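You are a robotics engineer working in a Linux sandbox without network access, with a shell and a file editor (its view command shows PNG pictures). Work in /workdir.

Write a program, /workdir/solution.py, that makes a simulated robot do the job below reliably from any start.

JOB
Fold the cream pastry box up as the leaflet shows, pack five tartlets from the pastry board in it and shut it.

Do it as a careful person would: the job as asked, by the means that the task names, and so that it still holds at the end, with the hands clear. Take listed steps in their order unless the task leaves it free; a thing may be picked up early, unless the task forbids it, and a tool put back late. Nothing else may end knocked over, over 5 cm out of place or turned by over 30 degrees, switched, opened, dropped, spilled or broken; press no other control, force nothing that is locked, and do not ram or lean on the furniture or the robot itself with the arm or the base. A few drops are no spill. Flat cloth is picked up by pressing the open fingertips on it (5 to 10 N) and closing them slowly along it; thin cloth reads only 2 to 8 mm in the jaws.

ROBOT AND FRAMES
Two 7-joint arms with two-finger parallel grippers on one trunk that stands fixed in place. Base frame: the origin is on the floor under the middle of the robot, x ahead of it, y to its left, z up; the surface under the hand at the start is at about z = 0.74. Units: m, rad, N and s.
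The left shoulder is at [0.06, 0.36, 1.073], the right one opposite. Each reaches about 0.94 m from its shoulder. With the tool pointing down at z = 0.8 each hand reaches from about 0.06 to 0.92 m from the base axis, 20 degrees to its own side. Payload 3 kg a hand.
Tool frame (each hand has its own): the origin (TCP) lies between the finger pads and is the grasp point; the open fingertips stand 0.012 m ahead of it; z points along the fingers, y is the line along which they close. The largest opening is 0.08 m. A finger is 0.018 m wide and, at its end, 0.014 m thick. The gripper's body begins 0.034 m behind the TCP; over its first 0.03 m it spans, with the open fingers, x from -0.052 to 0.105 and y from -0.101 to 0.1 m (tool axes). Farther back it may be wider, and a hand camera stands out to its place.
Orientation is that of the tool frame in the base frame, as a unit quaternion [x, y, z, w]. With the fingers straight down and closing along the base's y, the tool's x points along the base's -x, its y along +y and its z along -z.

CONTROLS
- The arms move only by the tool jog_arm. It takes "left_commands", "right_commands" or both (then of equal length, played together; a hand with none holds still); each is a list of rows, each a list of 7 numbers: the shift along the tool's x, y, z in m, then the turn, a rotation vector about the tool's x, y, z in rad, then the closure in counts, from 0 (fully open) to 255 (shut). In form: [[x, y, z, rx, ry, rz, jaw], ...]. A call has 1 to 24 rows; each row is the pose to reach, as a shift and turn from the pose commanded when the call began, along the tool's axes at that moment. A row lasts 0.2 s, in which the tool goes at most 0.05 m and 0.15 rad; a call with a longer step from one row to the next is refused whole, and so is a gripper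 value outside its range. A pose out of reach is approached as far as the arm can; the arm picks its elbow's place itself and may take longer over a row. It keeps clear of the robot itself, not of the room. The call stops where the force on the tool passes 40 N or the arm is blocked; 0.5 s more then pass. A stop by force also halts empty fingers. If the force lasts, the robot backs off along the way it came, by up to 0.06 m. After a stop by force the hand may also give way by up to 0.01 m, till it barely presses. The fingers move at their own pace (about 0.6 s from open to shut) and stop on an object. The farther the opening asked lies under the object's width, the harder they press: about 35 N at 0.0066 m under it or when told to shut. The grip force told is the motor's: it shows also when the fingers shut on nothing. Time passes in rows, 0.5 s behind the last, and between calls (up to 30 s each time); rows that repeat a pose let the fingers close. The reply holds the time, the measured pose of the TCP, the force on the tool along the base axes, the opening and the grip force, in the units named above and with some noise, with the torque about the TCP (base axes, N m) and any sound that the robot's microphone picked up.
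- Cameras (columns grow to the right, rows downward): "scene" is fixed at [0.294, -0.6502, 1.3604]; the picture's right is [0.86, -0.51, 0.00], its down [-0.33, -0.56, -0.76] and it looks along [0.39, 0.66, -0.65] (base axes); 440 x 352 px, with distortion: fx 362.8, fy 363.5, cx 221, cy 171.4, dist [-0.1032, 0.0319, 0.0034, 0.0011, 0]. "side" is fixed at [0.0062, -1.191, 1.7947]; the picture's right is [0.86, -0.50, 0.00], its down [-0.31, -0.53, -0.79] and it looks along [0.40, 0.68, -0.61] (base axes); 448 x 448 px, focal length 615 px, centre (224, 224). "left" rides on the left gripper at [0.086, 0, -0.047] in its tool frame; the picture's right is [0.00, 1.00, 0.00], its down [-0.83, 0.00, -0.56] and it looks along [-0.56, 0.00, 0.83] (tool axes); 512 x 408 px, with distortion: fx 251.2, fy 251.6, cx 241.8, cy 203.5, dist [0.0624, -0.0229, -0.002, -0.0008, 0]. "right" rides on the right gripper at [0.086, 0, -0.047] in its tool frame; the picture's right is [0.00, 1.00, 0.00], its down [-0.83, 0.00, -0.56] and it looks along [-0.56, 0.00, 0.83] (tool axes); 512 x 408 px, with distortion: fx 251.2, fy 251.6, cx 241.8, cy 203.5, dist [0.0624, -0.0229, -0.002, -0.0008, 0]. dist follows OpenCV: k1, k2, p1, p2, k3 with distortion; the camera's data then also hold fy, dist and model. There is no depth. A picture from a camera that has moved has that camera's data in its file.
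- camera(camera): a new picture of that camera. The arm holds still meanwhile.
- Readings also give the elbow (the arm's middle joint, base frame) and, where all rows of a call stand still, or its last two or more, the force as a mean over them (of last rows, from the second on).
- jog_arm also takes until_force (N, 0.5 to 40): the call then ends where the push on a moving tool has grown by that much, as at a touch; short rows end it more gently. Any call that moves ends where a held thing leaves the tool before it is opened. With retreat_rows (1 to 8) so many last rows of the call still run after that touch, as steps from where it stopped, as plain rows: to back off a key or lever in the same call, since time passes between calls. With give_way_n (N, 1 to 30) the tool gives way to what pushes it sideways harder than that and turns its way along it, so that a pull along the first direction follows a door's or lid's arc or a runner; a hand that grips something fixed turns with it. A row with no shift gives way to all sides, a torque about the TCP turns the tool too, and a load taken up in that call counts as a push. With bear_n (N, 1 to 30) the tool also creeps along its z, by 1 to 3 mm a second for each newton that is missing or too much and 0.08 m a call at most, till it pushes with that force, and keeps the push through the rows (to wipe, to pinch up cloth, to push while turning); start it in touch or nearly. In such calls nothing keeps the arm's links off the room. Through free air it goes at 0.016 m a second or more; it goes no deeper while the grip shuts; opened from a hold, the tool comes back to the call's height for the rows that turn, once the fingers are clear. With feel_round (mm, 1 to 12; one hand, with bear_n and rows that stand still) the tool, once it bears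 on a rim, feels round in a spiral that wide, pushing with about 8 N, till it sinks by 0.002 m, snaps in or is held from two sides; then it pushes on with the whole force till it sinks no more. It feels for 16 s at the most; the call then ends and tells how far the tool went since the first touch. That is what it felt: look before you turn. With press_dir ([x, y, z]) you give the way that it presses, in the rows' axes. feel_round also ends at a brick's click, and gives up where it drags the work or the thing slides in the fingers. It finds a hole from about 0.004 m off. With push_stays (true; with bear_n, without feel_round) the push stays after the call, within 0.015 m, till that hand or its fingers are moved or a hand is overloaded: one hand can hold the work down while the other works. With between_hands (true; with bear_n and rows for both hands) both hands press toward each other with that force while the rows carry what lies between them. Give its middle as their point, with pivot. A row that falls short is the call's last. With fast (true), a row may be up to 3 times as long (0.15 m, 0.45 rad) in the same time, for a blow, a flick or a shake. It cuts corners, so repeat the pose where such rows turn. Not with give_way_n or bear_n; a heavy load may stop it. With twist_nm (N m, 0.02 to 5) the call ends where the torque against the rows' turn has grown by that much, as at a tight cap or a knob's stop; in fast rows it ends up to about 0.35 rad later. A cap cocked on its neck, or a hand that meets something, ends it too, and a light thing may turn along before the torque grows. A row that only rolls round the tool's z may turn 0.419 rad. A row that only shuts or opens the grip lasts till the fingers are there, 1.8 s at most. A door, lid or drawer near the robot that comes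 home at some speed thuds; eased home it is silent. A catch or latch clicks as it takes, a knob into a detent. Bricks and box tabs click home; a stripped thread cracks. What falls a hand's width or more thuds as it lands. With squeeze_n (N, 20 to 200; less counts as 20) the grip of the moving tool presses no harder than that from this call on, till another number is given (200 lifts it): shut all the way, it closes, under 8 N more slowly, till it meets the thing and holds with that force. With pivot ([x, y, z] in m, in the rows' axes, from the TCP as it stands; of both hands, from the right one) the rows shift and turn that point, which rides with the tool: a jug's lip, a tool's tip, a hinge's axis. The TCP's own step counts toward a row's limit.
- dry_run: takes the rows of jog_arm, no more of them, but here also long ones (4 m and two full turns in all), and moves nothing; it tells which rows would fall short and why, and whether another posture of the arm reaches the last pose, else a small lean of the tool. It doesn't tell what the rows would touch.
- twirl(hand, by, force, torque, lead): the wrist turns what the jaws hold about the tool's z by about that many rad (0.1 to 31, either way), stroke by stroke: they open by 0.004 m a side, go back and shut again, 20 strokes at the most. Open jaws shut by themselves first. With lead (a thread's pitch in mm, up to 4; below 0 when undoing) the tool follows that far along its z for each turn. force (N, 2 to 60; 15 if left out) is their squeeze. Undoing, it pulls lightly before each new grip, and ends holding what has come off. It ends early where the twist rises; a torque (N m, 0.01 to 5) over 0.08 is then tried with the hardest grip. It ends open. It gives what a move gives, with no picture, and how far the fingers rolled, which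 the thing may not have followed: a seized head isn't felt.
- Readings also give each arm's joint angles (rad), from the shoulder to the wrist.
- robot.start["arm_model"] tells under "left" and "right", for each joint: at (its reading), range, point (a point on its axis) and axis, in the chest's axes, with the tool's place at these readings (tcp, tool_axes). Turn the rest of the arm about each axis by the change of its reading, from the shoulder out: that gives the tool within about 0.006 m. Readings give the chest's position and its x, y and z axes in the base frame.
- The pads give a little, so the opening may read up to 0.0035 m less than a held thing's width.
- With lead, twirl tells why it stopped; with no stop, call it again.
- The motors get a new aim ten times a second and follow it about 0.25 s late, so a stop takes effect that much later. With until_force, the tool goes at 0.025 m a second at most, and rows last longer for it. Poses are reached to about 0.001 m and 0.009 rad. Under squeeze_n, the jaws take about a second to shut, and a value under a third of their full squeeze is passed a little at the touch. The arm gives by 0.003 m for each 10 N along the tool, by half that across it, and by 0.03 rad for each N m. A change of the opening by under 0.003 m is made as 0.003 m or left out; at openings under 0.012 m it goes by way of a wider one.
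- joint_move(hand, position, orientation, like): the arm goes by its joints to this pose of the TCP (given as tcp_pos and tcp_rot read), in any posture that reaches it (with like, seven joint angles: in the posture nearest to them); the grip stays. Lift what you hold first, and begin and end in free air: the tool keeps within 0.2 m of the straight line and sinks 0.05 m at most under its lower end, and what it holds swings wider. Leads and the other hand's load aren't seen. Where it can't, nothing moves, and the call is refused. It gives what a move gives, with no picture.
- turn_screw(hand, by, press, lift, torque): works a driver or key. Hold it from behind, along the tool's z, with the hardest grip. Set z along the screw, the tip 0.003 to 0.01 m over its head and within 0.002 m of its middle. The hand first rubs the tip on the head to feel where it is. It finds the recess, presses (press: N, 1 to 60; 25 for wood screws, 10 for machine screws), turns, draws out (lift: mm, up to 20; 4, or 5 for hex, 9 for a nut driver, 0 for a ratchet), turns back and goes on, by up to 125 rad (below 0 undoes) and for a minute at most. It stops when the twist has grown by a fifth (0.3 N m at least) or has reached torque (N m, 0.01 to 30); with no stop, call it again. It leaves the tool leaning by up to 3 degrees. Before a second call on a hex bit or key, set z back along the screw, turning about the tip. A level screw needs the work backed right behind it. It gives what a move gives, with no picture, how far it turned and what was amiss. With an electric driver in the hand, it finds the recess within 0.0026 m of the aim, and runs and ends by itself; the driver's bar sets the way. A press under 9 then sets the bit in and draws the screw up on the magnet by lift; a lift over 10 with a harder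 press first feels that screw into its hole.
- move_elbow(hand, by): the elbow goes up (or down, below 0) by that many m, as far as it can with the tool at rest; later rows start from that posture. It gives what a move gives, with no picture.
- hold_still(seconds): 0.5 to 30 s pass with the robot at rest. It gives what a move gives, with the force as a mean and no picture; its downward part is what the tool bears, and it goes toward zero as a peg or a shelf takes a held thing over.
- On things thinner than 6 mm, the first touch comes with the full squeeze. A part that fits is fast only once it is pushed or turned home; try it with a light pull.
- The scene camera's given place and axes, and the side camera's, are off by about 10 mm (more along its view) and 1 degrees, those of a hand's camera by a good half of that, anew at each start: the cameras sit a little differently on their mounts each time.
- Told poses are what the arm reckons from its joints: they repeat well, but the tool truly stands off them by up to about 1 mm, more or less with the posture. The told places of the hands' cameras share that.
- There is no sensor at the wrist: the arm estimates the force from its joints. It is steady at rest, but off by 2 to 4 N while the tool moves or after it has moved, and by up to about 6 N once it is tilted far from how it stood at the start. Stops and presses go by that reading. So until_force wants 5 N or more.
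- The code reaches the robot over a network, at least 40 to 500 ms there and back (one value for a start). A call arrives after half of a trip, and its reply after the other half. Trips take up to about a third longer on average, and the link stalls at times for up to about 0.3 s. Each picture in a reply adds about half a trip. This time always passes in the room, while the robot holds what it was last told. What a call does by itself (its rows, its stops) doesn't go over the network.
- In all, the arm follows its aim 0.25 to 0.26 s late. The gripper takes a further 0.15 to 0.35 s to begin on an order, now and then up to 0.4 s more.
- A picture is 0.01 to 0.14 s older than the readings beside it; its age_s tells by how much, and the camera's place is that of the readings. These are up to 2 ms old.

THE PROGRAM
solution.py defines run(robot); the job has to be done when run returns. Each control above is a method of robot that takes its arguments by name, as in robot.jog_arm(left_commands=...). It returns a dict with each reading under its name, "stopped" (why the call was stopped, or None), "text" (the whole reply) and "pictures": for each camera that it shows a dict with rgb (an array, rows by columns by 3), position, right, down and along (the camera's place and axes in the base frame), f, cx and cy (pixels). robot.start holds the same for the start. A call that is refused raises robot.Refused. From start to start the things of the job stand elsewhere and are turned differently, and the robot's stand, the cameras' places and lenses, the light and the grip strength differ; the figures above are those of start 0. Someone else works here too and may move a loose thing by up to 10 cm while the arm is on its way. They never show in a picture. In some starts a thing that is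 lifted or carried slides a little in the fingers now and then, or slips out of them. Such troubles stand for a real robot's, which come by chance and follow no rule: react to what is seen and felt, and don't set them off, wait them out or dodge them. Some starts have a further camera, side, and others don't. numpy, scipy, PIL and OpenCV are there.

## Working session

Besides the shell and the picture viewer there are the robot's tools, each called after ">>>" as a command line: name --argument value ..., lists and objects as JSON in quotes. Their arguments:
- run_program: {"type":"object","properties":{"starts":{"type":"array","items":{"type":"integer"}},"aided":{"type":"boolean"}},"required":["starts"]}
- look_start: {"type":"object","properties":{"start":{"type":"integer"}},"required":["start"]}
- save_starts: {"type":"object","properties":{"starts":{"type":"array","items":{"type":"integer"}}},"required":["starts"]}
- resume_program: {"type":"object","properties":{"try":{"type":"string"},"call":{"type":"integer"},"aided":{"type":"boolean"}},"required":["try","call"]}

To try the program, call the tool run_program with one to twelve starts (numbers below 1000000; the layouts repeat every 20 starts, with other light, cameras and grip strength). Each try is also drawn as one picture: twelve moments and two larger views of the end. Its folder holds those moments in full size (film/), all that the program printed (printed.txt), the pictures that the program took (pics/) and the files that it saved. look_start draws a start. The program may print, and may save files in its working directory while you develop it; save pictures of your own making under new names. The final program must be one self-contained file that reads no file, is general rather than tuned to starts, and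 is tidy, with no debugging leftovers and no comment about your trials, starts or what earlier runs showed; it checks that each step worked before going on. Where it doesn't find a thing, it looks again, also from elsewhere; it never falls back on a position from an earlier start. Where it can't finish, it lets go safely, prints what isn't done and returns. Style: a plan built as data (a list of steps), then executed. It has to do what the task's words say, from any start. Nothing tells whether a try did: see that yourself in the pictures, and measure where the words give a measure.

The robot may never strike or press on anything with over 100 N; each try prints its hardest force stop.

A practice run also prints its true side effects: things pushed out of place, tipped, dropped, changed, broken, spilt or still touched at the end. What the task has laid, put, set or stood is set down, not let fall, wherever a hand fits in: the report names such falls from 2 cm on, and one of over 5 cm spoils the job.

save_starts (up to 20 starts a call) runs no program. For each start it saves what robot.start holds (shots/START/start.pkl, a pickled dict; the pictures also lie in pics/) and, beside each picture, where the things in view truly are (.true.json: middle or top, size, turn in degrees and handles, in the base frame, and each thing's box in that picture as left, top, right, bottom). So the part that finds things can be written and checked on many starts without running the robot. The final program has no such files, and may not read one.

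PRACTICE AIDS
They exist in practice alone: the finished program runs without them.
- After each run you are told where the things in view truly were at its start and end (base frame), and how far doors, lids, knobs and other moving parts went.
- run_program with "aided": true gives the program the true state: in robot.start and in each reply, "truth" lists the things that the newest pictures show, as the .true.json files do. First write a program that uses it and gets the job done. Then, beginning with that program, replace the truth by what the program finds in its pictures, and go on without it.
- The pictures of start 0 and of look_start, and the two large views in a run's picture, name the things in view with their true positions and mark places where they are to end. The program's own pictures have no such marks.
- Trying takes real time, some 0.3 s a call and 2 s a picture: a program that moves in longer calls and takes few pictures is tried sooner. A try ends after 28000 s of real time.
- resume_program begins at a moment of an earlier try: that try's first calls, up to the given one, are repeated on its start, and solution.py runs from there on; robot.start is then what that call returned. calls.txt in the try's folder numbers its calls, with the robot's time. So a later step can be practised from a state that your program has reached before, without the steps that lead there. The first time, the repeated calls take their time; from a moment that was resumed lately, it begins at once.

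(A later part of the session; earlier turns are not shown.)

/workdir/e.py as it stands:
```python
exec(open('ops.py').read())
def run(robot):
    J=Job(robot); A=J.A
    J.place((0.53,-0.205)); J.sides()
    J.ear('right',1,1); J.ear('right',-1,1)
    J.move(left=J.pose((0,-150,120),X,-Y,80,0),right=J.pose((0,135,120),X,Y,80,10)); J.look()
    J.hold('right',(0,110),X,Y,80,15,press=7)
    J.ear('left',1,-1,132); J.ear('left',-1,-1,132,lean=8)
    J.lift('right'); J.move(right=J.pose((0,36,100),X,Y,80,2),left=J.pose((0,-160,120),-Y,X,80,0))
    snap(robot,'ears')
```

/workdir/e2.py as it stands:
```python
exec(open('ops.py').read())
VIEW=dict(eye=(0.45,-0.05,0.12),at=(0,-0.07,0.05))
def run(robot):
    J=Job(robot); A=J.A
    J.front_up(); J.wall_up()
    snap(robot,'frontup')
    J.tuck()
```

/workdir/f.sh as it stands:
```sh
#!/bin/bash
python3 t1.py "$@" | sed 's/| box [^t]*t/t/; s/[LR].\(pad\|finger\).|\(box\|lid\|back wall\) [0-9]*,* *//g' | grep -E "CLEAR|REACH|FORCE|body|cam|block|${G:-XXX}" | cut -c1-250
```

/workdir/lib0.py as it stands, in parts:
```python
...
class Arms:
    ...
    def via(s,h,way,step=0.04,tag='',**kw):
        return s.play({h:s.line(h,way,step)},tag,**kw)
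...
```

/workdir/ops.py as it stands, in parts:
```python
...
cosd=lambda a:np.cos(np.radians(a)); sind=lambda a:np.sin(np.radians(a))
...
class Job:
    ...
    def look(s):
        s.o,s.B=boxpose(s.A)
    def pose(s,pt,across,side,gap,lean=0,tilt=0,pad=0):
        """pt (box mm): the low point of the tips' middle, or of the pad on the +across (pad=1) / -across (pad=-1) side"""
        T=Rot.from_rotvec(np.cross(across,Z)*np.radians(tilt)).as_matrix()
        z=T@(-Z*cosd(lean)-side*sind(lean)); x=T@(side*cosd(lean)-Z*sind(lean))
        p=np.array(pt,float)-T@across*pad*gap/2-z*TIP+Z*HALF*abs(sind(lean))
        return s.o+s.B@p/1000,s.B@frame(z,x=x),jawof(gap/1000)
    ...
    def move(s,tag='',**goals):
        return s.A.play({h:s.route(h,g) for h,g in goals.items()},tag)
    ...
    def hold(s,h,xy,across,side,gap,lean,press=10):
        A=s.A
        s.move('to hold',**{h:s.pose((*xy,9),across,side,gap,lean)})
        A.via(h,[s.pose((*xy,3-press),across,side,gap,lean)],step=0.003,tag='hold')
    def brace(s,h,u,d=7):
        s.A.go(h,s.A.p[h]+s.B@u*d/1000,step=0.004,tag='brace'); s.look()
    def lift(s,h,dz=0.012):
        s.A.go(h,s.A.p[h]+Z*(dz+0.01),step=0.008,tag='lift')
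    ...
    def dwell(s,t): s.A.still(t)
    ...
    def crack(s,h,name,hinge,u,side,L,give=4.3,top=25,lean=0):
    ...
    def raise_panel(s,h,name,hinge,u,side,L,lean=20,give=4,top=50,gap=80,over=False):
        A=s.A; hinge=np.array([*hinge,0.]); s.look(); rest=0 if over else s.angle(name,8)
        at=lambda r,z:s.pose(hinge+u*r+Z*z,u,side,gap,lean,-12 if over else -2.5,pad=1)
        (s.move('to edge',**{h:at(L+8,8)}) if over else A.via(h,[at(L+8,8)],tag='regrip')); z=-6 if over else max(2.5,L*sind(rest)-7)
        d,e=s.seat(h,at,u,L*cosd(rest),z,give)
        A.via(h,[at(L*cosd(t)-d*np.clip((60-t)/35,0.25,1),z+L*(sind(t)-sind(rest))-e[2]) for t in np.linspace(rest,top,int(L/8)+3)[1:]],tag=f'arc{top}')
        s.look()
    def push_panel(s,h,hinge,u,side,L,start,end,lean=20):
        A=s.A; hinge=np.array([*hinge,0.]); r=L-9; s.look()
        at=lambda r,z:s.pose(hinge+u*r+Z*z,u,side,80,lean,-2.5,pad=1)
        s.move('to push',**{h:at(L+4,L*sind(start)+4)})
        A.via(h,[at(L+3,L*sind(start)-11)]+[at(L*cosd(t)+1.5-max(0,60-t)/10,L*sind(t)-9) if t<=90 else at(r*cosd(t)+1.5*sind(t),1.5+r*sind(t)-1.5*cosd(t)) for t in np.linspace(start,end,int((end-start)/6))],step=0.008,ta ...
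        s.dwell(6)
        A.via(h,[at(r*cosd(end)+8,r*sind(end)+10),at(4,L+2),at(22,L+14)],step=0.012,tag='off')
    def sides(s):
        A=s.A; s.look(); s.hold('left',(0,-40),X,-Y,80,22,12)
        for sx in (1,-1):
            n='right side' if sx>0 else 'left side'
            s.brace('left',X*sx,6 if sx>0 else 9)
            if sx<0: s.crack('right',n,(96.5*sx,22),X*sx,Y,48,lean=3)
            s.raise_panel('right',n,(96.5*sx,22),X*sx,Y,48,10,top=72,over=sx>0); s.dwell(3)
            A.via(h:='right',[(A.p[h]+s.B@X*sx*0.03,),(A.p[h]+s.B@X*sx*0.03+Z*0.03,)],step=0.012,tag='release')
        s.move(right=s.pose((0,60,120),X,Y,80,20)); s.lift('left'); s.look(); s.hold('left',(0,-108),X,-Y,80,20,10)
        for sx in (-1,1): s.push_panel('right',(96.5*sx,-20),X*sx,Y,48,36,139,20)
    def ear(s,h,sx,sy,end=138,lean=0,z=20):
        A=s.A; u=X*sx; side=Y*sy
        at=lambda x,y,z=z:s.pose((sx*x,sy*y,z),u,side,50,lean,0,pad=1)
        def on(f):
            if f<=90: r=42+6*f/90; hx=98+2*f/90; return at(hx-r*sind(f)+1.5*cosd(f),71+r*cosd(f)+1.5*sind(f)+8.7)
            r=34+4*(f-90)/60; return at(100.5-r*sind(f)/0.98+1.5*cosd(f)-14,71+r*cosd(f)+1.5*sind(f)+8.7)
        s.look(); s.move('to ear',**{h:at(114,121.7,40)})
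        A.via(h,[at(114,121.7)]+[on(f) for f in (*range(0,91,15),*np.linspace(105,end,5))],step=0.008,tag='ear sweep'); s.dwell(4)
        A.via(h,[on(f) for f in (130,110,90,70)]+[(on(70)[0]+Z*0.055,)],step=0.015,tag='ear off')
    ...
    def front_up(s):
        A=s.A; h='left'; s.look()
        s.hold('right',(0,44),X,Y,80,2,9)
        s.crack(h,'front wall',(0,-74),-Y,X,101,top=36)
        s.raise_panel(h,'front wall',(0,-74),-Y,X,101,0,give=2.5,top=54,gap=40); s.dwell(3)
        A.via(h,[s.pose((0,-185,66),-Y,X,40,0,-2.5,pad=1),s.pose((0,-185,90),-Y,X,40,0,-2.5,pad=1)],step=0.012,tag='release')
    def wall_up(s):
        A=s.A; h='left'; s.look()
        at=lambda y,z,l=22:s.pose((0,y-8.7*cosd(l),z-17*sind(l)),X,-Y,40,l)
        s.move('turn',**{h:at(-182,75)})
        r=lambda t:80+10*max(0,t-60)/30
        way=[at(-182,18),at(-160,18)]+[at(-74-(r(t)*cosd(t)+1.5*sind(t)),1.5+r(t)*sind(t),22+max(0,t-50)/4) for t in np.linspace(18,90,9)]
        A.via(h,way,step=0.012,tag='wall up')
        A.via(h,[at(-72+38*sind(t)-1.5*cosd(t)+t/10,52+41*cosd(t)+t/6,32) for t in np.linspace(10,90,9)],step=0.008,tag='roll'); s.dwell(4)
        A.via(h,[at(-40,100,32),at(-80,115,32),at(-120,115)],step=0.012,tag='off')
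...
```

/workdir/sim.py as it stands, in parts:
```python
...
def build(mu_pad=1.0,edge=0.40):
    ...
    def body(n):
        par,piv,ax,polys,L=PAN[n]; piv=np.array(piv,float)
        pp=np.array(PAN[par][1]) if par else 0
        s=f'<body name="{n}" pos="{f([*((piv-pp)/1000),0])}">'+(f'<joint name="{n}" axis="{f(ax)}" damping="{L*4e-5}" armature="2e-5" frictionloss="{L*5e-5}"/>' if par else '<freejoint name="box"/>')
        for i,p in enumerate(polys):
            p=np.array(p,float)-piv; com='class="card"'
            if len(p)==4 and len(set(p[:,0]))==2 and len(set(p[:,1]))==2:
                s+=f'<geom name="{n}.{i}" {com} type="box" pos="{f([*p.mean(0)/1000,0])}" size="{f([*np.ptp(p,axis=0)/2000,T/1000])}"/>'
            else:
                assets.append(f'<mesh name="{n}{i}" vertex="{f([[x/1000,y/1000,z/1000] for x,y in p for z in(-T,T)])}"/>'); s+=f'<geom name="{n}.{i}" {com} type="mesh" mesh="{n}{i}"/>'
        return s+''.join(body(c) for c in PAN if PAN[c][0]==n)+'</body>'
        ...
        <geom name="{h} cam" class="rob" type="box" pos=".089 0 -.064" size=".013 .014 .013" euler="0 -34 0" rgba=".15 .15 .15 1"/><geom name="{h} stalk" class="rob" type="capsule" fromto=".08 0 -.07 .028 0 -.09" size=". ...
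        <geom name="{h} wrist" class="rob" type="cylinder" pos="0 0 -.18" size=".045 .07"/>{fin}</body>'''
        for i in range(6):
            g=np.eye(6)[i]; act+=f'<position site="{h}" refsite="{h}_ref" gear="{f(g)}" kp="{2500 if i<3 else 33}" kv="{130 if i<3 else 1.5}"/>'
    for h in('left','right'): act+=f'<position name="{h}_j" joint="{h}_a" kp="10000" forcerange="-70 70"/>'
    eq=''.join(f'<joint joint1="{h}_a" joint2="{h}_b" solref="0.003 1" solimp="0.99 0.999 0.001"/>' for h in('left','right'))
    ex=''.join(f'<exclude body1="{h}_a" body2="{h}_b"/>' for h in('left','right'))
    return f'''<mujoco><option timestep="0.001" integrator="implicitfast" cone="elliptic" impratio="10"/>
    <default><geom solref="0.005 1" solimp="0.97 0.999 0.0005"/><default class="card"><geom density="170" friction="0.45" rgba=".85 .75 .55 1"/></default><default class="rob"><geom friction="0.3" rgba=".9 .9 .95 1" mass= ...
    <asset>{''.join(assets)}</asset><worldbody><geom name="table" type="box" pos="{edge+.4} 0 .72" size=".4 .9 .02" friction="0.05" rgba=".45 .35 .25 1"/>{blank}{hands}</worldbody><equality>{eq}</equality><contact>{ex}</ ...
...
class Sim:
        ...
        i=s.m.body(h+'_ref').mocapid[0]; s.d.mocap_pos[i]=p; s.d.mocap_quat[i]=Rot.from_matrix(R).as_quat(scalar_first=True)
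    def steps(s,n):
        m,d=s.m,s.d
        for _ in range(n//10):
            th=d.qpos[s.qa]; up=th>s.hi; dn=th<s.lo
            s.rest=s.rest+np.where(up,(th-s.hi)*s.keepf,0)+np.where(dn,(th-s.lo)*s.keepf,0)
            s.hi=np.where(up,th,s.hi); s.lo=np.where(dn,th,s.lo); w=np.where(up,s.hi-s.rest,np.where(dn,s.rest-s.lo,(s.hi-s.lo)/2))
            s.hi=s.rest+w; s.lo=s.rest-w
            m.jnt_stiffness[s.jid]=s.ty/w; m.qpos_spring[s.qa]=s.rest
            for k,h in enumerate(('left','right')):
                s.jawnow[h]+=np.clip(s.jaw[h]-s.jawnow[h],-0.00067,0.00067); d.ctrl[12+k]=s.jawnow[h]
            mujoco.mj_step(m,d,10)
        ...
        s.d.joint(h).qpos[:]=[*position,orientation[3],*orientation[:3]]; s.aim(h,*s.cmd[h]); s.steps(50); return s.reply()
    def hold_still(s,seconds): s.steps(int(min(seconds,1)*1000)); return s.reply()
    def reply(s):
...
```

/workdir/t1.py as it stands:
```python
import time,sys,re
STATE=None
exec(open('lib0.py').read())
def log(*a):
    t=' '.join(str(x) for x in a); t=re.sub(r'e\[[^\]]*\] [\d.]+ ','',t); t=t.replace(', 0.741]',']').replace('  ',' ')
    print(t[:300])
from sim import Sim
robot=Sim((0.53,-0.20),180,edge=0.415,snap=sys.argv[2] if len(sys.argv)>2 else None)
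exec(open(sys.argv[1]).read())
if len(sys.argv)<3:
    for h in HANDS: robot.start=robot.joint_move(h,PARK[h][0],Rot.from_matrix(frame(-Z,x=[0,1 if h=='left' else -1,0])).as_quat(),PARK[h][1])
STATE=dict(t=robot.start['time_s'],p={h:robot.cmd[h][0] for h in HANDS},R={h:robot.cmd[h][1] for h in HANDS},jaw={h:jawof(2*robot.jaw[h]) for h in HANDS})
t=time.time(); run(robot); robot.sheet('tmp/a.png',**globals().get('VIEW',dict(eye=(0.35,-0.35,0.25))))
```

```bash
cd /workdir
python3 - <<'E'
s=open('sim.py').read()
a=s.index("            th=d.qpos[s.qa]; up="); b=s.index("            for k,h in enumerate(('left','right')):\n                s.jawnow")
s=s[:a]+'''            s.relax(0.01*speed)
'''+s[b:]
s=s.replace("    def steps(s,n):","""    def relax(s,dt):
        th=s.d.qpos[s.qa]; r=s.rest; y=s.y0
        goal=np.sign(th)*s.keepf*np.maximum(0,abs(th)-y); g=r.copy()
        up=th>r+y; dn=th<r-y
        g=np.where(up,np.maximum(r,np.where(th>0,goal,th-y)),np.where(dn,np.minimum(r,np.where(th<0,goal,th+y)),r))
        s.rest=r+(g-r)*(1-np.exp(-dt/2.0)); s.m.jnt_stiffness[s.jid]=s.ty; s.m.qpos_spring[s.qa]=s.rest
    def steps(s,n,speed=1):""")
s=s.replace("tau=1.2","tau=1.3").replace("s.steps(int(min(seconds,1)*1000))","s.steps(600,seconds/0.6)").replace('frictionloss="{L*5e-5}"','frictionloss="{L*2.5e-5}"').replace('density="170" friction="0.45"','density="170" friction="0.5"')
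open('sim.py','w').write(s)
s=open('t1.py').read().replace("Sim((0.53,-0.20),180,edge=0.415,","Sim((0.485,-0.20),180,edge=0.415,"); open('t1.py','w').write(s)
s=open('ops.py').read()
a=s.index("    def sides(s):"); b=s.index("    def ear(")
s=s[:a]+'''    def ramp(s,h,hinge,side,L,lean,top=72):
        A=s.A; hinge=np.array([*hinge,0.]); s.look()
        at=lambda r,z,t=-30:s.pose(hinge+X*r+Z*z,X,side,80,lean,t,pad=1)
        s.move('to ramp',**{h:at(L+10,8)})
        A.via(h,[at(L+10,-14),at(L-7,-14)]+[at((L-9)*cosd(t)+1.5*sind(t)+2*max(0,1-t/60),(L-9)*sind(t)-10*max(0,1-t/60),-30+t/4) for t in np.linspace(0,top,10)],step=0.008,tag='ramp'); s.dwell(3)
        A.via(h,[(A.p[h]+s.B@X*0.03,),(A.p[h]+s.B@X*0.03+Z*0.03,)],step=0.012,tag='release')
    def sides(s):
        A=s.A; s.look(); s.hold('left',(-8,-40),X,-Y,80,22,10)
        s.ramp('right',(96.5,22),Y,48,10)
        s.brace('left',-X,4)
        s.crack('right','left side',(-96.5,22),-X,Y,48,lean=3)
        s.raise_panel('right','left side',(-96.5,22),-X,Y,48,10,top=72); s.dwell(3)
        A.via(h:='right',[(A.p[h]-s.B@X*0.03,),(A.p[h]-s.B@X*0.03+Z*0.03,)],step=0.012,tag='release')
        s.move(right=s.pose((0,60,120),X,Y,80,20)); s.lift('left'); s.look(); s.hold('left',(0,-108),X,-Y,80,20,10)
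        for sx in (-1,1): s.push_panel('right',(96.5*sx,-20),X*sx,Y,48,36,160,20)
'''+s[b:]
s=s.replace("s.move('to ear',**{h:at(114,121.7,40)})","s.move('to ear',**{h:at(138,117,40)})").replace("[at(114,121.7)]+[on(f)","[at(138,117)]+[on(f)")
a=s.index("        s.crack(h,'front wall'"); b=s.index("    def wall_up")
s=s[:a]+'''        at=lambda x,t,dz=0:s.pose((x,-74-78*cosd(t)-8.7*min(1,t/10),78*sind(t)-8+dz),X,-Y,80,10,-35,pad=1)
        s.move('to hook',**{h:at(108,0,20)})
        A.via(h,[at(108,0,-6),at(86,0,-6)]+[at(86,t) for t in np.linspace(0,58,10)],step=0.008,tag='hook'); s.dwell(3)
        A.via(h,[at(86,40),at(112,35),at(112,35,40)],step=0.012,tag='release')
'''+s[b:]
s=s.replace("s.hold('right',(0,44),X,Y,80,2,9)","s.hold('right',(-8,44),X,Y,80,2,8)")
open('ops.py','w').write(s)
s=open('e.py').read().replace("(0.53,","(0.485,").replace("J.pose((0,-160,120),-Y,X,80,0)","J.pose((0,-160,120),X,-Y,80,0)"); open('e.py','w').write(s)
E
G="arc|ramp |push1|off" ./f.sh e.py | tail -20; G="hook|release|roll|wall up|off|over|tuck" ./f.sh e2.py tmp/ears.pkl | sed 's/ [LR]BE=[0-9-]*//g'
```

```text
[29.5] release r: F[ 0. -0. -0.] g80.0 t0 LS=35 RS=34 right REACH 50 q=[-2.83 -0.83 2.86 1.58 -2.65 -0.58 1.37] ..6.. right REACH 50 q=[-2.83 -0.83 2.86 1.58 -2.65 -0.58 1.37] right REACH 50 q=[-2.84 -0.82 2.86 1.48 -2.7 -0.58 1.43] {R.padb|lef
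[31.0] r: F[-0. -0. 0.] g80.0 t0 LS=35 RS=34 right REACH 50 q=[-2.84 -0.76 2.86 1.48 -2.73 -0.58 1.46] ..5.. right REACH 50 q=[-2.84 -0.76 2.86 1.48 -2.73 -0.58 1.46] right REACH 50 q=[-2.86 -0.46 2.83 2.09 -2.4 -0.58 0.94] {}
[37.6] to push r: F[-0. -0. 0.] g80.0 t0 LS=35 RS=34 WT=1 right REACH 50 q=[-2.86 -0.54 2.86 1.96 -2.43 -0.58 1.05] ..6.. right REACH 50 q=[-2.86 -0.54 2.86 1.96 -2.43 -0.58 1.05] right REACH 50 q=[-2.86 -0.94 2.86 1.44 -2.45 -0.58 1.25] {L.pada|fron
[42.6] push160 r: F[17. -0.4 25.9] g81.2 t0 LBE=-29 LFE=-27 LS=138 RS=34 WT=1 right REACH 50 q=[-2.86 -0.95 2.86 1.43 -2.44 -0.58 1.24] ..23.. right REACH 50 q=[-2.86 -0.95 2.86 1.43 -2.44 -0.58 1.24] right REACH 50 q=[-2.82 -0.77 2.86 1.91 -2.25 -0.
[45.1] off r: F[-0. 0. -0.] g80.0 t0 LBE=-20 LFE=-13 LS=82 RS=34 WT=1 right REACH 50 q=[-2.82 -0.76 2.86 1.87 -2.28 -0.58 1.01] ..7.. right REACH 50 q=[-2.82 -0.76 2.86 1.87 -2.28 -0.58 1.01] right REACH 50 q=[-2.86 -0.79 2.86 1.63 -2.45 -0.58 1.22] 
[47.2] to push r: F[ 0. -0. 0.] g80.0 t0 LBE=-20 LFE=-13 LS=82 RS=34 WT=1 right REACH 50 q=[-2.85 -0.71 2.86 1.63 -2.51 -0.58 1.29] ..4.. right REACH 50 q=[-2.85 -0.71 2.86 1.63 -2.51 -0.58 1.29] right REACH 28 q=[-2.76 -0.43 2.86 2.2 -2.32 -0.58 1.0
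[52.3] push160 r: F[-16.6 -0.1 26.1] g81.2 t0 LBE=-20 LFE=-13 LS=82 RBE=-29 RFE=-27 RS=138 WT=1 {L.pada|front wall 12, L.padb|front wall 12, R.pada|right side 33}
[54.8] off r: F[ 0. -0. -0.] g80.0 t0 LBE=-20 LFE=-13 LS=82 RBE=-20 RFE=-13 RS=82 WT=1 {R.pada|right side 18, L.body|right front ear 3, L.pada|front wall 13, L.padb|front wall 12}
[65.8] ear off r: F[ 0. -0. -0.] g50.0 t0 LBE=-20 LFE=-13 LS=82 RBE=78 RFE=-13 RS=82 WT=1 right REACH 4 q=[-2.49 -0.57 2.5  2.17 -2.52 -0.58 1.13] right REACH 8 q=[-2.51 -0.53 2.54 2.16 -2.61 -0.58 1.21] {R.fingera|right back ear 1, L.pada|front wall
[67.7] to ear r: F[-0. 0. 0.] g50.0 t0 LBE=-20 LFE=-13 LS=82 RBE=78 RFE=-13 RS=82 WT=1 right REACH 25 q=[-2.54 -0.44 2.59 2.15 -2.76 -0.58 1.36] ..7.. right REACH 25 q=[-2.54 -0.44 2.59 2.15 -2.76 -0.58 1.36] right REACH 50 q=[-2.86 -0.89 2.86 1.48 -
[73.0] ear sweep r: F[-0.4 -3.  0.9] g49.9 t0 BW=-1 LBE=126 LFE=-13 LS=81 RBE=78 RFE=-13 RS=82 WT=1 right REACH 50 q=[-2.86 -0.9  2.86 1.48 -2.84 -0.58 1.44] ..24.. right REACH 50 q=[-2.86 -0.9  2.86 1.48 -2.84 -0.58 1.44] right REACH 10 q=[-2.74 -0.
[73.9] ear sweep r: F[-0.9 -2.2 0.5] g49.8 t0 LBE=137 LFE=-13 LS=73 RBE=78 RFE=-13 RS=82 WT=1 right REACH 13 q=[-2.73 -0.75 2.86 1.83 -2.81 -0.58 1.51] right REACH 16 q=[-2.72 -0.76 2.86 1.81 -2.81 -0.58 1.52] {R.fingerb|left back ear 3, L.pada|front
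[76.9] ear off r: F[-0. -0. -0.] g50.0 t0 LBE=78 LFE=-13 LS=82 RBE=78 RFE=-13 RS=82 WT=1 right REACH 13 q=[-2.73 -0.75 2.86 1.83 -2.81 -0.58 1.51] ..9.. right REACH 13 q=[-2.73 -0.75 2.86 1.83 -2.81 -0.58 1.51] right REACH 38 q=[-2.79 -0.62 2.85 1.89
[78.8] l: F[0. 0. 0.] g80.0 r: F[-0. -0. -0.] g80.0 t0 LBE=78 LFE=-13 LS=82 RBE=78 RFE=-13 RS=82 right REACH 50 q=[-2.75 -0.56 2.8  1.89 -2.86 -0.58 1.48] ..7.. right REACH 50 q=[-2.75 -0.56 2.8  1.89 -2.86 -0.58 1.48] right REACH 50 q=[-2.86 -0.45 2
[80.1] to hold r: F[-0. 0. 0.] g80.0 t0 LBE=78 LFE=-13 LS=82 RBE=78 RFE=-13 RS=82 right REACH 50 q=[-2.86 -0.49 2.75 2.09 -2.46 -0.58 0.92] ..4.. right REACH 50 q=[-2.86 -0.49 2.75 2.09 -2.46 -0.58 0.92] right REACH 28 q=[-2.86 -0.72 2.72 2.1 -2.14 -
[81.6] hold r: F[-0.  0.1 17.1] g80.0 t0 LBE=78 LFE=-13 LS=82 RBE=78 RFE=-13 RS=82 right REACH 27 q=[-2.86 -0.73 2.72 2.1 -2.13 -0.58 0.58] ..5.. right REACH 27 q=[-2.86 -0.73 2.72 2.1 -2.13 -0.58 0.58] right REACH 26 q=[-2.86 -0.76 2.71 2.09 -2.09 -
[92.2] ear off l: F[ 0. 0. -0.] g50.0 t0 LBE=78 LFE=-13 LS=82 RBE=78 RFE=76 RS=82 {L.fingerb|right front ear 2, }
[103.2] ear off l: F[-0. 0. -0.] g50.0 t0 LBE=78 LFE=73 LS=82 RBE=78 RFE=76 RS=82 {L.fingera|left front ear 2, L.pada|left front ear 0}
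[104.3] lift r: F[-0. -0. -0.] g80.0 t0 LBE=78 LFE=73 LS=82 RBE=78 RFE=76 RS=82 right REACH 27 q=[-2.86 -0.74 2.72 2.09 -2.12 -0.58 0.57] ..3.. right REACH 27 q=[-2.86 -0.74 2.72 2.09 -2.12 -0.58 0.57] right REACH 29 q=[-2.86 -0.7  2.72 2.1 -2.17 -0.
[105.8] r: F[0. 0. 0.] g80.0 l: F[ 0. -0. -0.] g80.0 t0 LBE=78 LFE=73 LS=82 RBE=78 RFE=76 RS=82 right REACH 41 q=[-2.86 -0.59 2.74 2.1 -2.33 -0.58 0.78] ..5.. right REACH 41 q=[-2.86 -0.59 2.74 2.1 -2.33 -0.58 0.78] right REACH 38 q=[-2.67 -0.52 2.86
[107.3] to hold r: F[ 0. -0. 0.] g80.0 t0 LFE=73 LS=82 RFE=76 RS=82 right REACH 44 q=[-2.66 -0.5  2.85 1.97 -2.86 -0.58 1.59] ..4.. right REACH 44 q=[-2.66 -0.5  2.85 1.97 -2.86 -0.58 1.59] right REACH 7 q=[-2.71 -0.65 2.86 1.94 -2.78 -
[110.7] to hook l: F[ 0. -0. 0.] g80.0 t0 LFE=73 LS=82 RFE=76 RS=82 {}
[116.0] hook l: F[-0.1 1.7 -0.9] g80.1 t0 FW=41 IW=11 LFE=76 LS=79 RFE=77 RS=81 WT=14 {L.padb|inner wall 2}
[116.9] hook l: F[-0.1 2. -0.6] g80.0 t0 FW=47 IW=11 LFE=78 LS=79 RFE=79 RS=80 WT=16 {L.padb|inner wall 2, L.fingerb|inner wall 1}
[120.0] release l: F[-0. 0. -0.] g80.0 t0 FW=20 LFE=73 LS=82 RFE=76 RS=82 WT=2 {L.fingerb|inner wall 1, L.padb|inner wall 2}
[127.2] wall up l: F[ 0.  2. -0.8] g40.0 t0 FW=68 IW=16 LFE=84 LS=79 RFE=85 RS=79 WT=22 {L.fingera|inner wall 1, L.fingerb|inner wall 1, L.pada|inner wall 1, L.padb|inner wall 1}
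[127.9] wall up l: F[ 0.  2. -0.7] g40.0 t0 FW=70 IW=17 LFE=85 LS=79 RFE=85 RS=79 WT=23 {L.pada|inner wall 1, L.padb|inner wall 1}
[130.4] roll l: F[-0.  1.3 3.7] g40.0 t0 FW=82 IW=42 LFE=88 LS=82 RFE=88 RS=82 WT=50 {L.pada|inner wall 2, L.padb|inner wall 2, L.fingera|inner wall 2, L.fingerb|inner wall 1, R.body|left side 1}
[133.9] off l: F[-0. -0. -0.] g40.0 t0 FW=43 IW=18 LFE=79 LS=82 RFE=79 RS=82 WT=24 {L.pada|inner wall 1, L.padb|inner wall 1, L.fingera|inner wall 0, L.fingerb|inner wall 0}
[136.7] r: F[-0. -0. 0.] g80.0 t0 FW=43 IW=18 LFE=79 LS=81 RFE=79 RS=82 WT=24 right REACH 10 q=[-2.69 -0.64 2.85 1.94 -2.77 -0.58 1.48] ..6.. right REACH 10 q=[-2.69 -0.64 2.85 1.94 -2.77 -0.58 1.48] right REACH 50 q=[-2.86 -0.51 2.72 2
[138.2] to hold r: F[-0. 0. 0.] g80.0 t0 FW=43 IW=18 LFE=79 LS=81 RFE=79 RS=82 WT=24 right REACH 50 q=[-2.86 -0.5  2.72 2.08 -2.45 -0.58 0.87] ..5.. right REACH 50 q=[-2.86 -0.5  2.72 2.08 -2.45 -0.58 0.87] right REACH 35 q=[-2.86 -0.73
[139.7] hold r: F[-0.  0.1 17.1] g80.0 t0 FW=43 IW=18 LFE=79 LS=81 RFE=79 RS=82 WT=24 right REACH 35 q=[-2.86 -0.74 2.69 2.09 -2.12 -0.58 0.54] ..5.. right REACH 35 q=[-2.86 -0.74 2.69 2.09 -2.12 -0.58 0.54] right REACH 33 q=[-2.86 -0.7
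[142.8] to tuck l: F[0. 0. 0.] g10.0 t0 FW=43 IW=18 LFE=79 LS=81 RFE=79 RS=82 WT=24 {}
[146.3] over l: F[0. 1.1 3.1] g49.8 t0 FW=80 IW=45 LFE=88 LS=84 RFE=88 RS=84 WT=55 {L.fingerb|inner wall 3}
[147.8] tuck(-40, 42, -86) l: F[0. 0.6 4. ] g45.9 t0 FW=83 IW=52 LFE=89 LS=87 RFE=89 RS=87 WT=63 {L.fingerb|inner wall 3, L.padb|inner wall 4, }
[149.1] tuck(-42, 32, -80) l: F[ 0.  1.1 15.6] g38.7 t0 FW=83 IW=58 LFE=89 LS=88 RFE=89 RS=88 WT=66 {L.pada|front wall 12, L.padb|inner wall 6, }
[150.4] tuck(-47, 22, -77) l: F[-0.  3.3 40.1] g32.9 t1 BW=-2 FW=85 IW=64 LFE=89 LS=88 lid=2 RFE=89 RS=88 WT=65 left FORCE 40 row 2 left FORCE 40 row 3 {L.pada|front wall 42, L.padb|inner wall 6, }
[151.7] tuck(-54, 14, -76) l: F[-0.  2.9 59.9] g26.2 t1 BW=-6 FW=86 IW=71 LFE=89 LS=88 lid=4 RFE=89 RS=88 WT=66 left FORCE 47 row 0 ..4.. left FORCE 47 row 0 left FORCE 60 row 3 {L.pada|front wall 66, L.padb|inner wall 8, }
[152.6] tuck(-60, 12, -76) l: F[-0.  1.2 64.9] g21.6 t2 BW=-8 FW=86 IW=80 LFE=90 LS=88 lid=6 RFE=90 RS=88 WT=66 left FORCE 65 row 0 left FORCE 65 row 1 {L.pada|front wall 77, L.padb|inner wall 11, }
[153.5] tuck(-64, 12, -75.5) l: F[-0.  0.6 65.1] g18.1 t2 BW=-9 FW=87 IW=87 LFE=90 LS=88 lid=7 RFE=90 RS=88 WT=66 left FORCE 65 row 0 left FORCE 65 row 1 {L.pada|front wall 83, L.padb|inner wall 14, }
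[154.4] tuck(-66, 12, -75) l: F[-0.  0.8 65.2] g16.0 t2 BW=-9 FW=87 IW=92 LFE=90 LS=88 lid=7 RFE=90 RS=88 WT=66 left FORCE 65 row 0 left FORCE 65 row 1 {L.pada|front wall 84, L.padb|inner wall 15, }
```

```bash
cd /workdir && ls && wc -l *.py && cat lib0.py
```

```text
cfg.py
clr.py
e.py
e2.py
f.sh
kin.py
lib0.py
mk.py
ops.py
pics
runs
shots
show.sh
sim.py
solution.py
start0
state.txt
t1.py
tmp
tools.py
x.py
   20 cfg.py
    6 clr.py
   10 e.py
    7 e2.py
   72 kin.py
  107 lib0.py
   11 mk.py
  154 ops.py
  166 sim.py
  263 solution.py
   13 t1.py
   22 tools.py
    7 x.py
  858 total
import numpy as np, json, time
from scipy.spatial.transform import Rotation as Rot
from PIL import Image
np.set_printoptions(suppress=True,linewidth=160)
HANDS=('left','right')
def log(*a):
    with open('log.txt','a') as f: print(*a,file=f)
def unit(v):
    v=np.array(v,float); return v/np.linalg.norm(v)
def frame(z,y=None,x=None):
    z=unit(z)
    if y is not None:
        x=unit(np.cross(y,z))
    else:
        x=np.array(x,float); x=unit(x-z*(x@z))
    return np.column_stack([x,np.cross(z,x),z])
def rz(d): return Rot.from_euler('z',d,degrees=True).as_matrix()
def ry(d): return Rot.from_euler('y',d,degrees=True).as_matrix()
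def rx(d): return Rot.from_euler('x',d,degrees=True).as_matrix()
def jawof(gap): return float(np.clip(255*(1-gap/0.08),0,255))
CAMP=np.array([0.086,0,-0.047]); CAMR=np.array([[0,1,0],[-0.828,0,-0.561],[-0.561,0,0.828]]).T
def campose(pos,target,right):
    z=unit(np.array(target)-pos); x=np.array(right,float); x=unit(x-z*(x@z)); C=np.column_stack([x,np.cross(z,x),z])
    R=Rot.from_matrix(C@CAMR.T).as_matrix()
    return np.array(pos)-R@CAMP,R
class Arms:
    def __init__(s,robot):
        s.r=robot; s.last=robot.start; s.p={}; s.R={}; s.jaw={}; s.parts={}; s.n=0
        for h in HANDS:
            s.sync(h); s.jaw[h]=jawof(robot.start[h+'_finger_gap'])
        s.note(robot.start)
        if STATE and abs(STATE['t']-robot.start['time_s'])<0.11:
            for h in HANDS: s.p[h]=np.array(STATE['p'][h]); s.R[h]=np.array(STATE['R'][h]); s.jaw[h]=STATE['jaw'][h]
            log('state restored')
    def keep(s):
        with open('state.txt','a') as f: print(json.dumps(dict(t=s.last['time_s'],p={h:s.p[h].tolist() for h in HANDS},R={h:s.R[h].tolist() for h in HANDS},jaw=s.jaw,q={h:s.last[h+'_joint angles'] for h in HANDS})),file=f)
    def note(s,r):
        s.fresh=[]
        for t in r.get('truth') or []:
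            n=t['name'].replace('cream pastry box','').strip() or 'box'
            s.parts[n]=t; s.fresh.append(n)
    def angles(s):
        b=s.parts['box']
        sh=lambda n:''.join(w[0] for w in n.split()).upper() if ' ' in n else n
        return f"box {b['centre']} {b['yaw']} t{b['tilt']} "+' '.join(f"{sh(n)}={s.parts[n]['now']:.0f}" for n in sorted(s.fresh) if abs(s.parts[n].get('now',0))>0.6)
    def sync(s,h):
        s.p[h]=np.array(s.last[h+'_tcp_pos']); s.R[h]=Rot.from_quat(s.last[h+'_tcp_rot']).as_matrix()
    def cam(s,c):
        r=s.r.camera(camera=c); s.note(r); return r['pictures'][c]
    def play(s,paths,tag='',**kw):
        """paths: hand -> list of (p,R,jaw)"""
        n=max(len(v) for v in paths.values())
        paths={h:list(v)+[v[-1]]*(n-len(v)) for h,v in paths.items()}
        for k in range(0,n,24):
            args={h+'_commands':[[float(a) for a in (*(s.R[h].T@(q-s.p[h])),*Rot.from_matrix(s.R[h].T@Q).as_rotvec(),j)] for q,Q,j in v[k:k+24]] for h,v in paths.items()}
            s.last=s.r.jog_arm(**args,**kw); s.note(s.last); s.n+=1
            for h,v in paths.items(): s.p[h],s.R[h],s.jaw[h]=v[k:k+24][-1]
            extra=[l for l in s.last['text'].split('\n') if not l.startswith(('time_s','left_','right_','chest','left joints','right joints'))]
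            msg=f"[{s.last['time_s']:.1f}] {tag} "
            for h in paths:
                e=(np.array(s.last[h+'_tcp_pos'])-s.p[h])*1000
                er=np.degrees(Rot.from_matrix(s.R[h].T@Rot.from_quat(s.last[h+'_tcp_rot']).as_matrix()).magnitude())
                msg+=f"{h[0]}: e{np.round(e,1)} {er:.1f} F{np.array(s.last[h+'_ft_force'])} g{s.last[h+'_finger_gap']*1000:.1f} "
            log(msg,'|',s.angles() if s.fresh else '',*[e.split(';')[0] for e in extra if 'so far' not in e])
            if s.last['stopped'] or any('short' in l or 'reach' in l for l in extra):
                for h in paths: s.sync(h)
                s.keep()
                if not kw.get('until_force'): raise SystemExit
                break
            s.keep()
        return s.last
    def line(s,h,way,step=0.04,rstep=0.14):
        out=[]; p0,R0,j0=s.p[h],s.R[h],s.jaw[h]
        for w in way:
            p=np.array(w[0],float); R=R0 if len(w)<2 or w[1] is None else w[1]; j=j0 if len(w)<3 else w[2]
            rv=Rot.from_matrix(R0.T@R).as_rotvec()
            n=int(max(1,np.ceil(np.linalg.norm(p-p0)/step),np.ceil(np.linalg.norm(rv)/rstep)))
            out+=[(p0+(p-p0)*i/n,R0@Rot.from_rotvec(rv*i/n).as_matrix(),j) for i in range(1,n+1)]
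            p0,R0,j0=p,R,j
        return out
    def go(s,h,p,R=None,jaw=None,step=0.04,tag='',**kw):
        return s.play({h:s.line(h,[(p,R,s.jaw[h] if jaw is None else jaw)],step)},tag,**kw)
    def via(s,h,way,step=0.04,tag='',**kw):
        return s.play({h:s.line(h,way,step)},tag,**kw)
    def still(s,t=0.6,tag=''):
        r=s.r.hold_still(seconds=t); s.note(r); s.last=r; s.keep()
        log(f"[{r['time_s']:.1f}] still {tag}",'L',r.get('left_mean force'),'R',r.get('right_mean force'),s.angles() if s.fresh else '')
        return r
FLAT={'box':(0,0),'right side':(96.5,0),'left side':(-96.5,0),'back wall':(0,74),'front wall':(0,-74),'lid':(0,122),'wall top':(0,-122),'inner wall':(0,-129),'lid flap':(0,260)}
def boxpose(A):
    """least-squares pose from the true pivots that lie on the table"""
    P=[];Q=[]
    for n,q in FLAT.items():
        if n not in A.fresh: continue
        t=A.parts[n]; p=t.get('pivot',t['centre'])
        if p[2]<0.7435: P.append(p[:2]);Q.append(np.array(q)/1000)
    P=np.array(P);Q=np.array(Q);b=A.parts['box']
    yaw=b['yaw']
    if len(P)>3:
        p=P-P.mean(0);q=Q-Q.mean(0)
        y=np.degrees(np.arctan2((q[:,0]*p[:,1]-q[:,1]*p[:,0]).sum(),(p*q).sum()))
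        yaw+=np.clip((y-yaw+180)%360-180,-0.5,0.5)
    B=rz(yaw); o=P.mean(0)-B[:2,:2]@Q.mean(0)
    return np.array([*o,0.74]),B
Z=np.array([0,0,1.])
def snap(robot,fn):
    if type(robot).__name__=='Sim': robot.save('tmp/'+fn+'.pkl')
```

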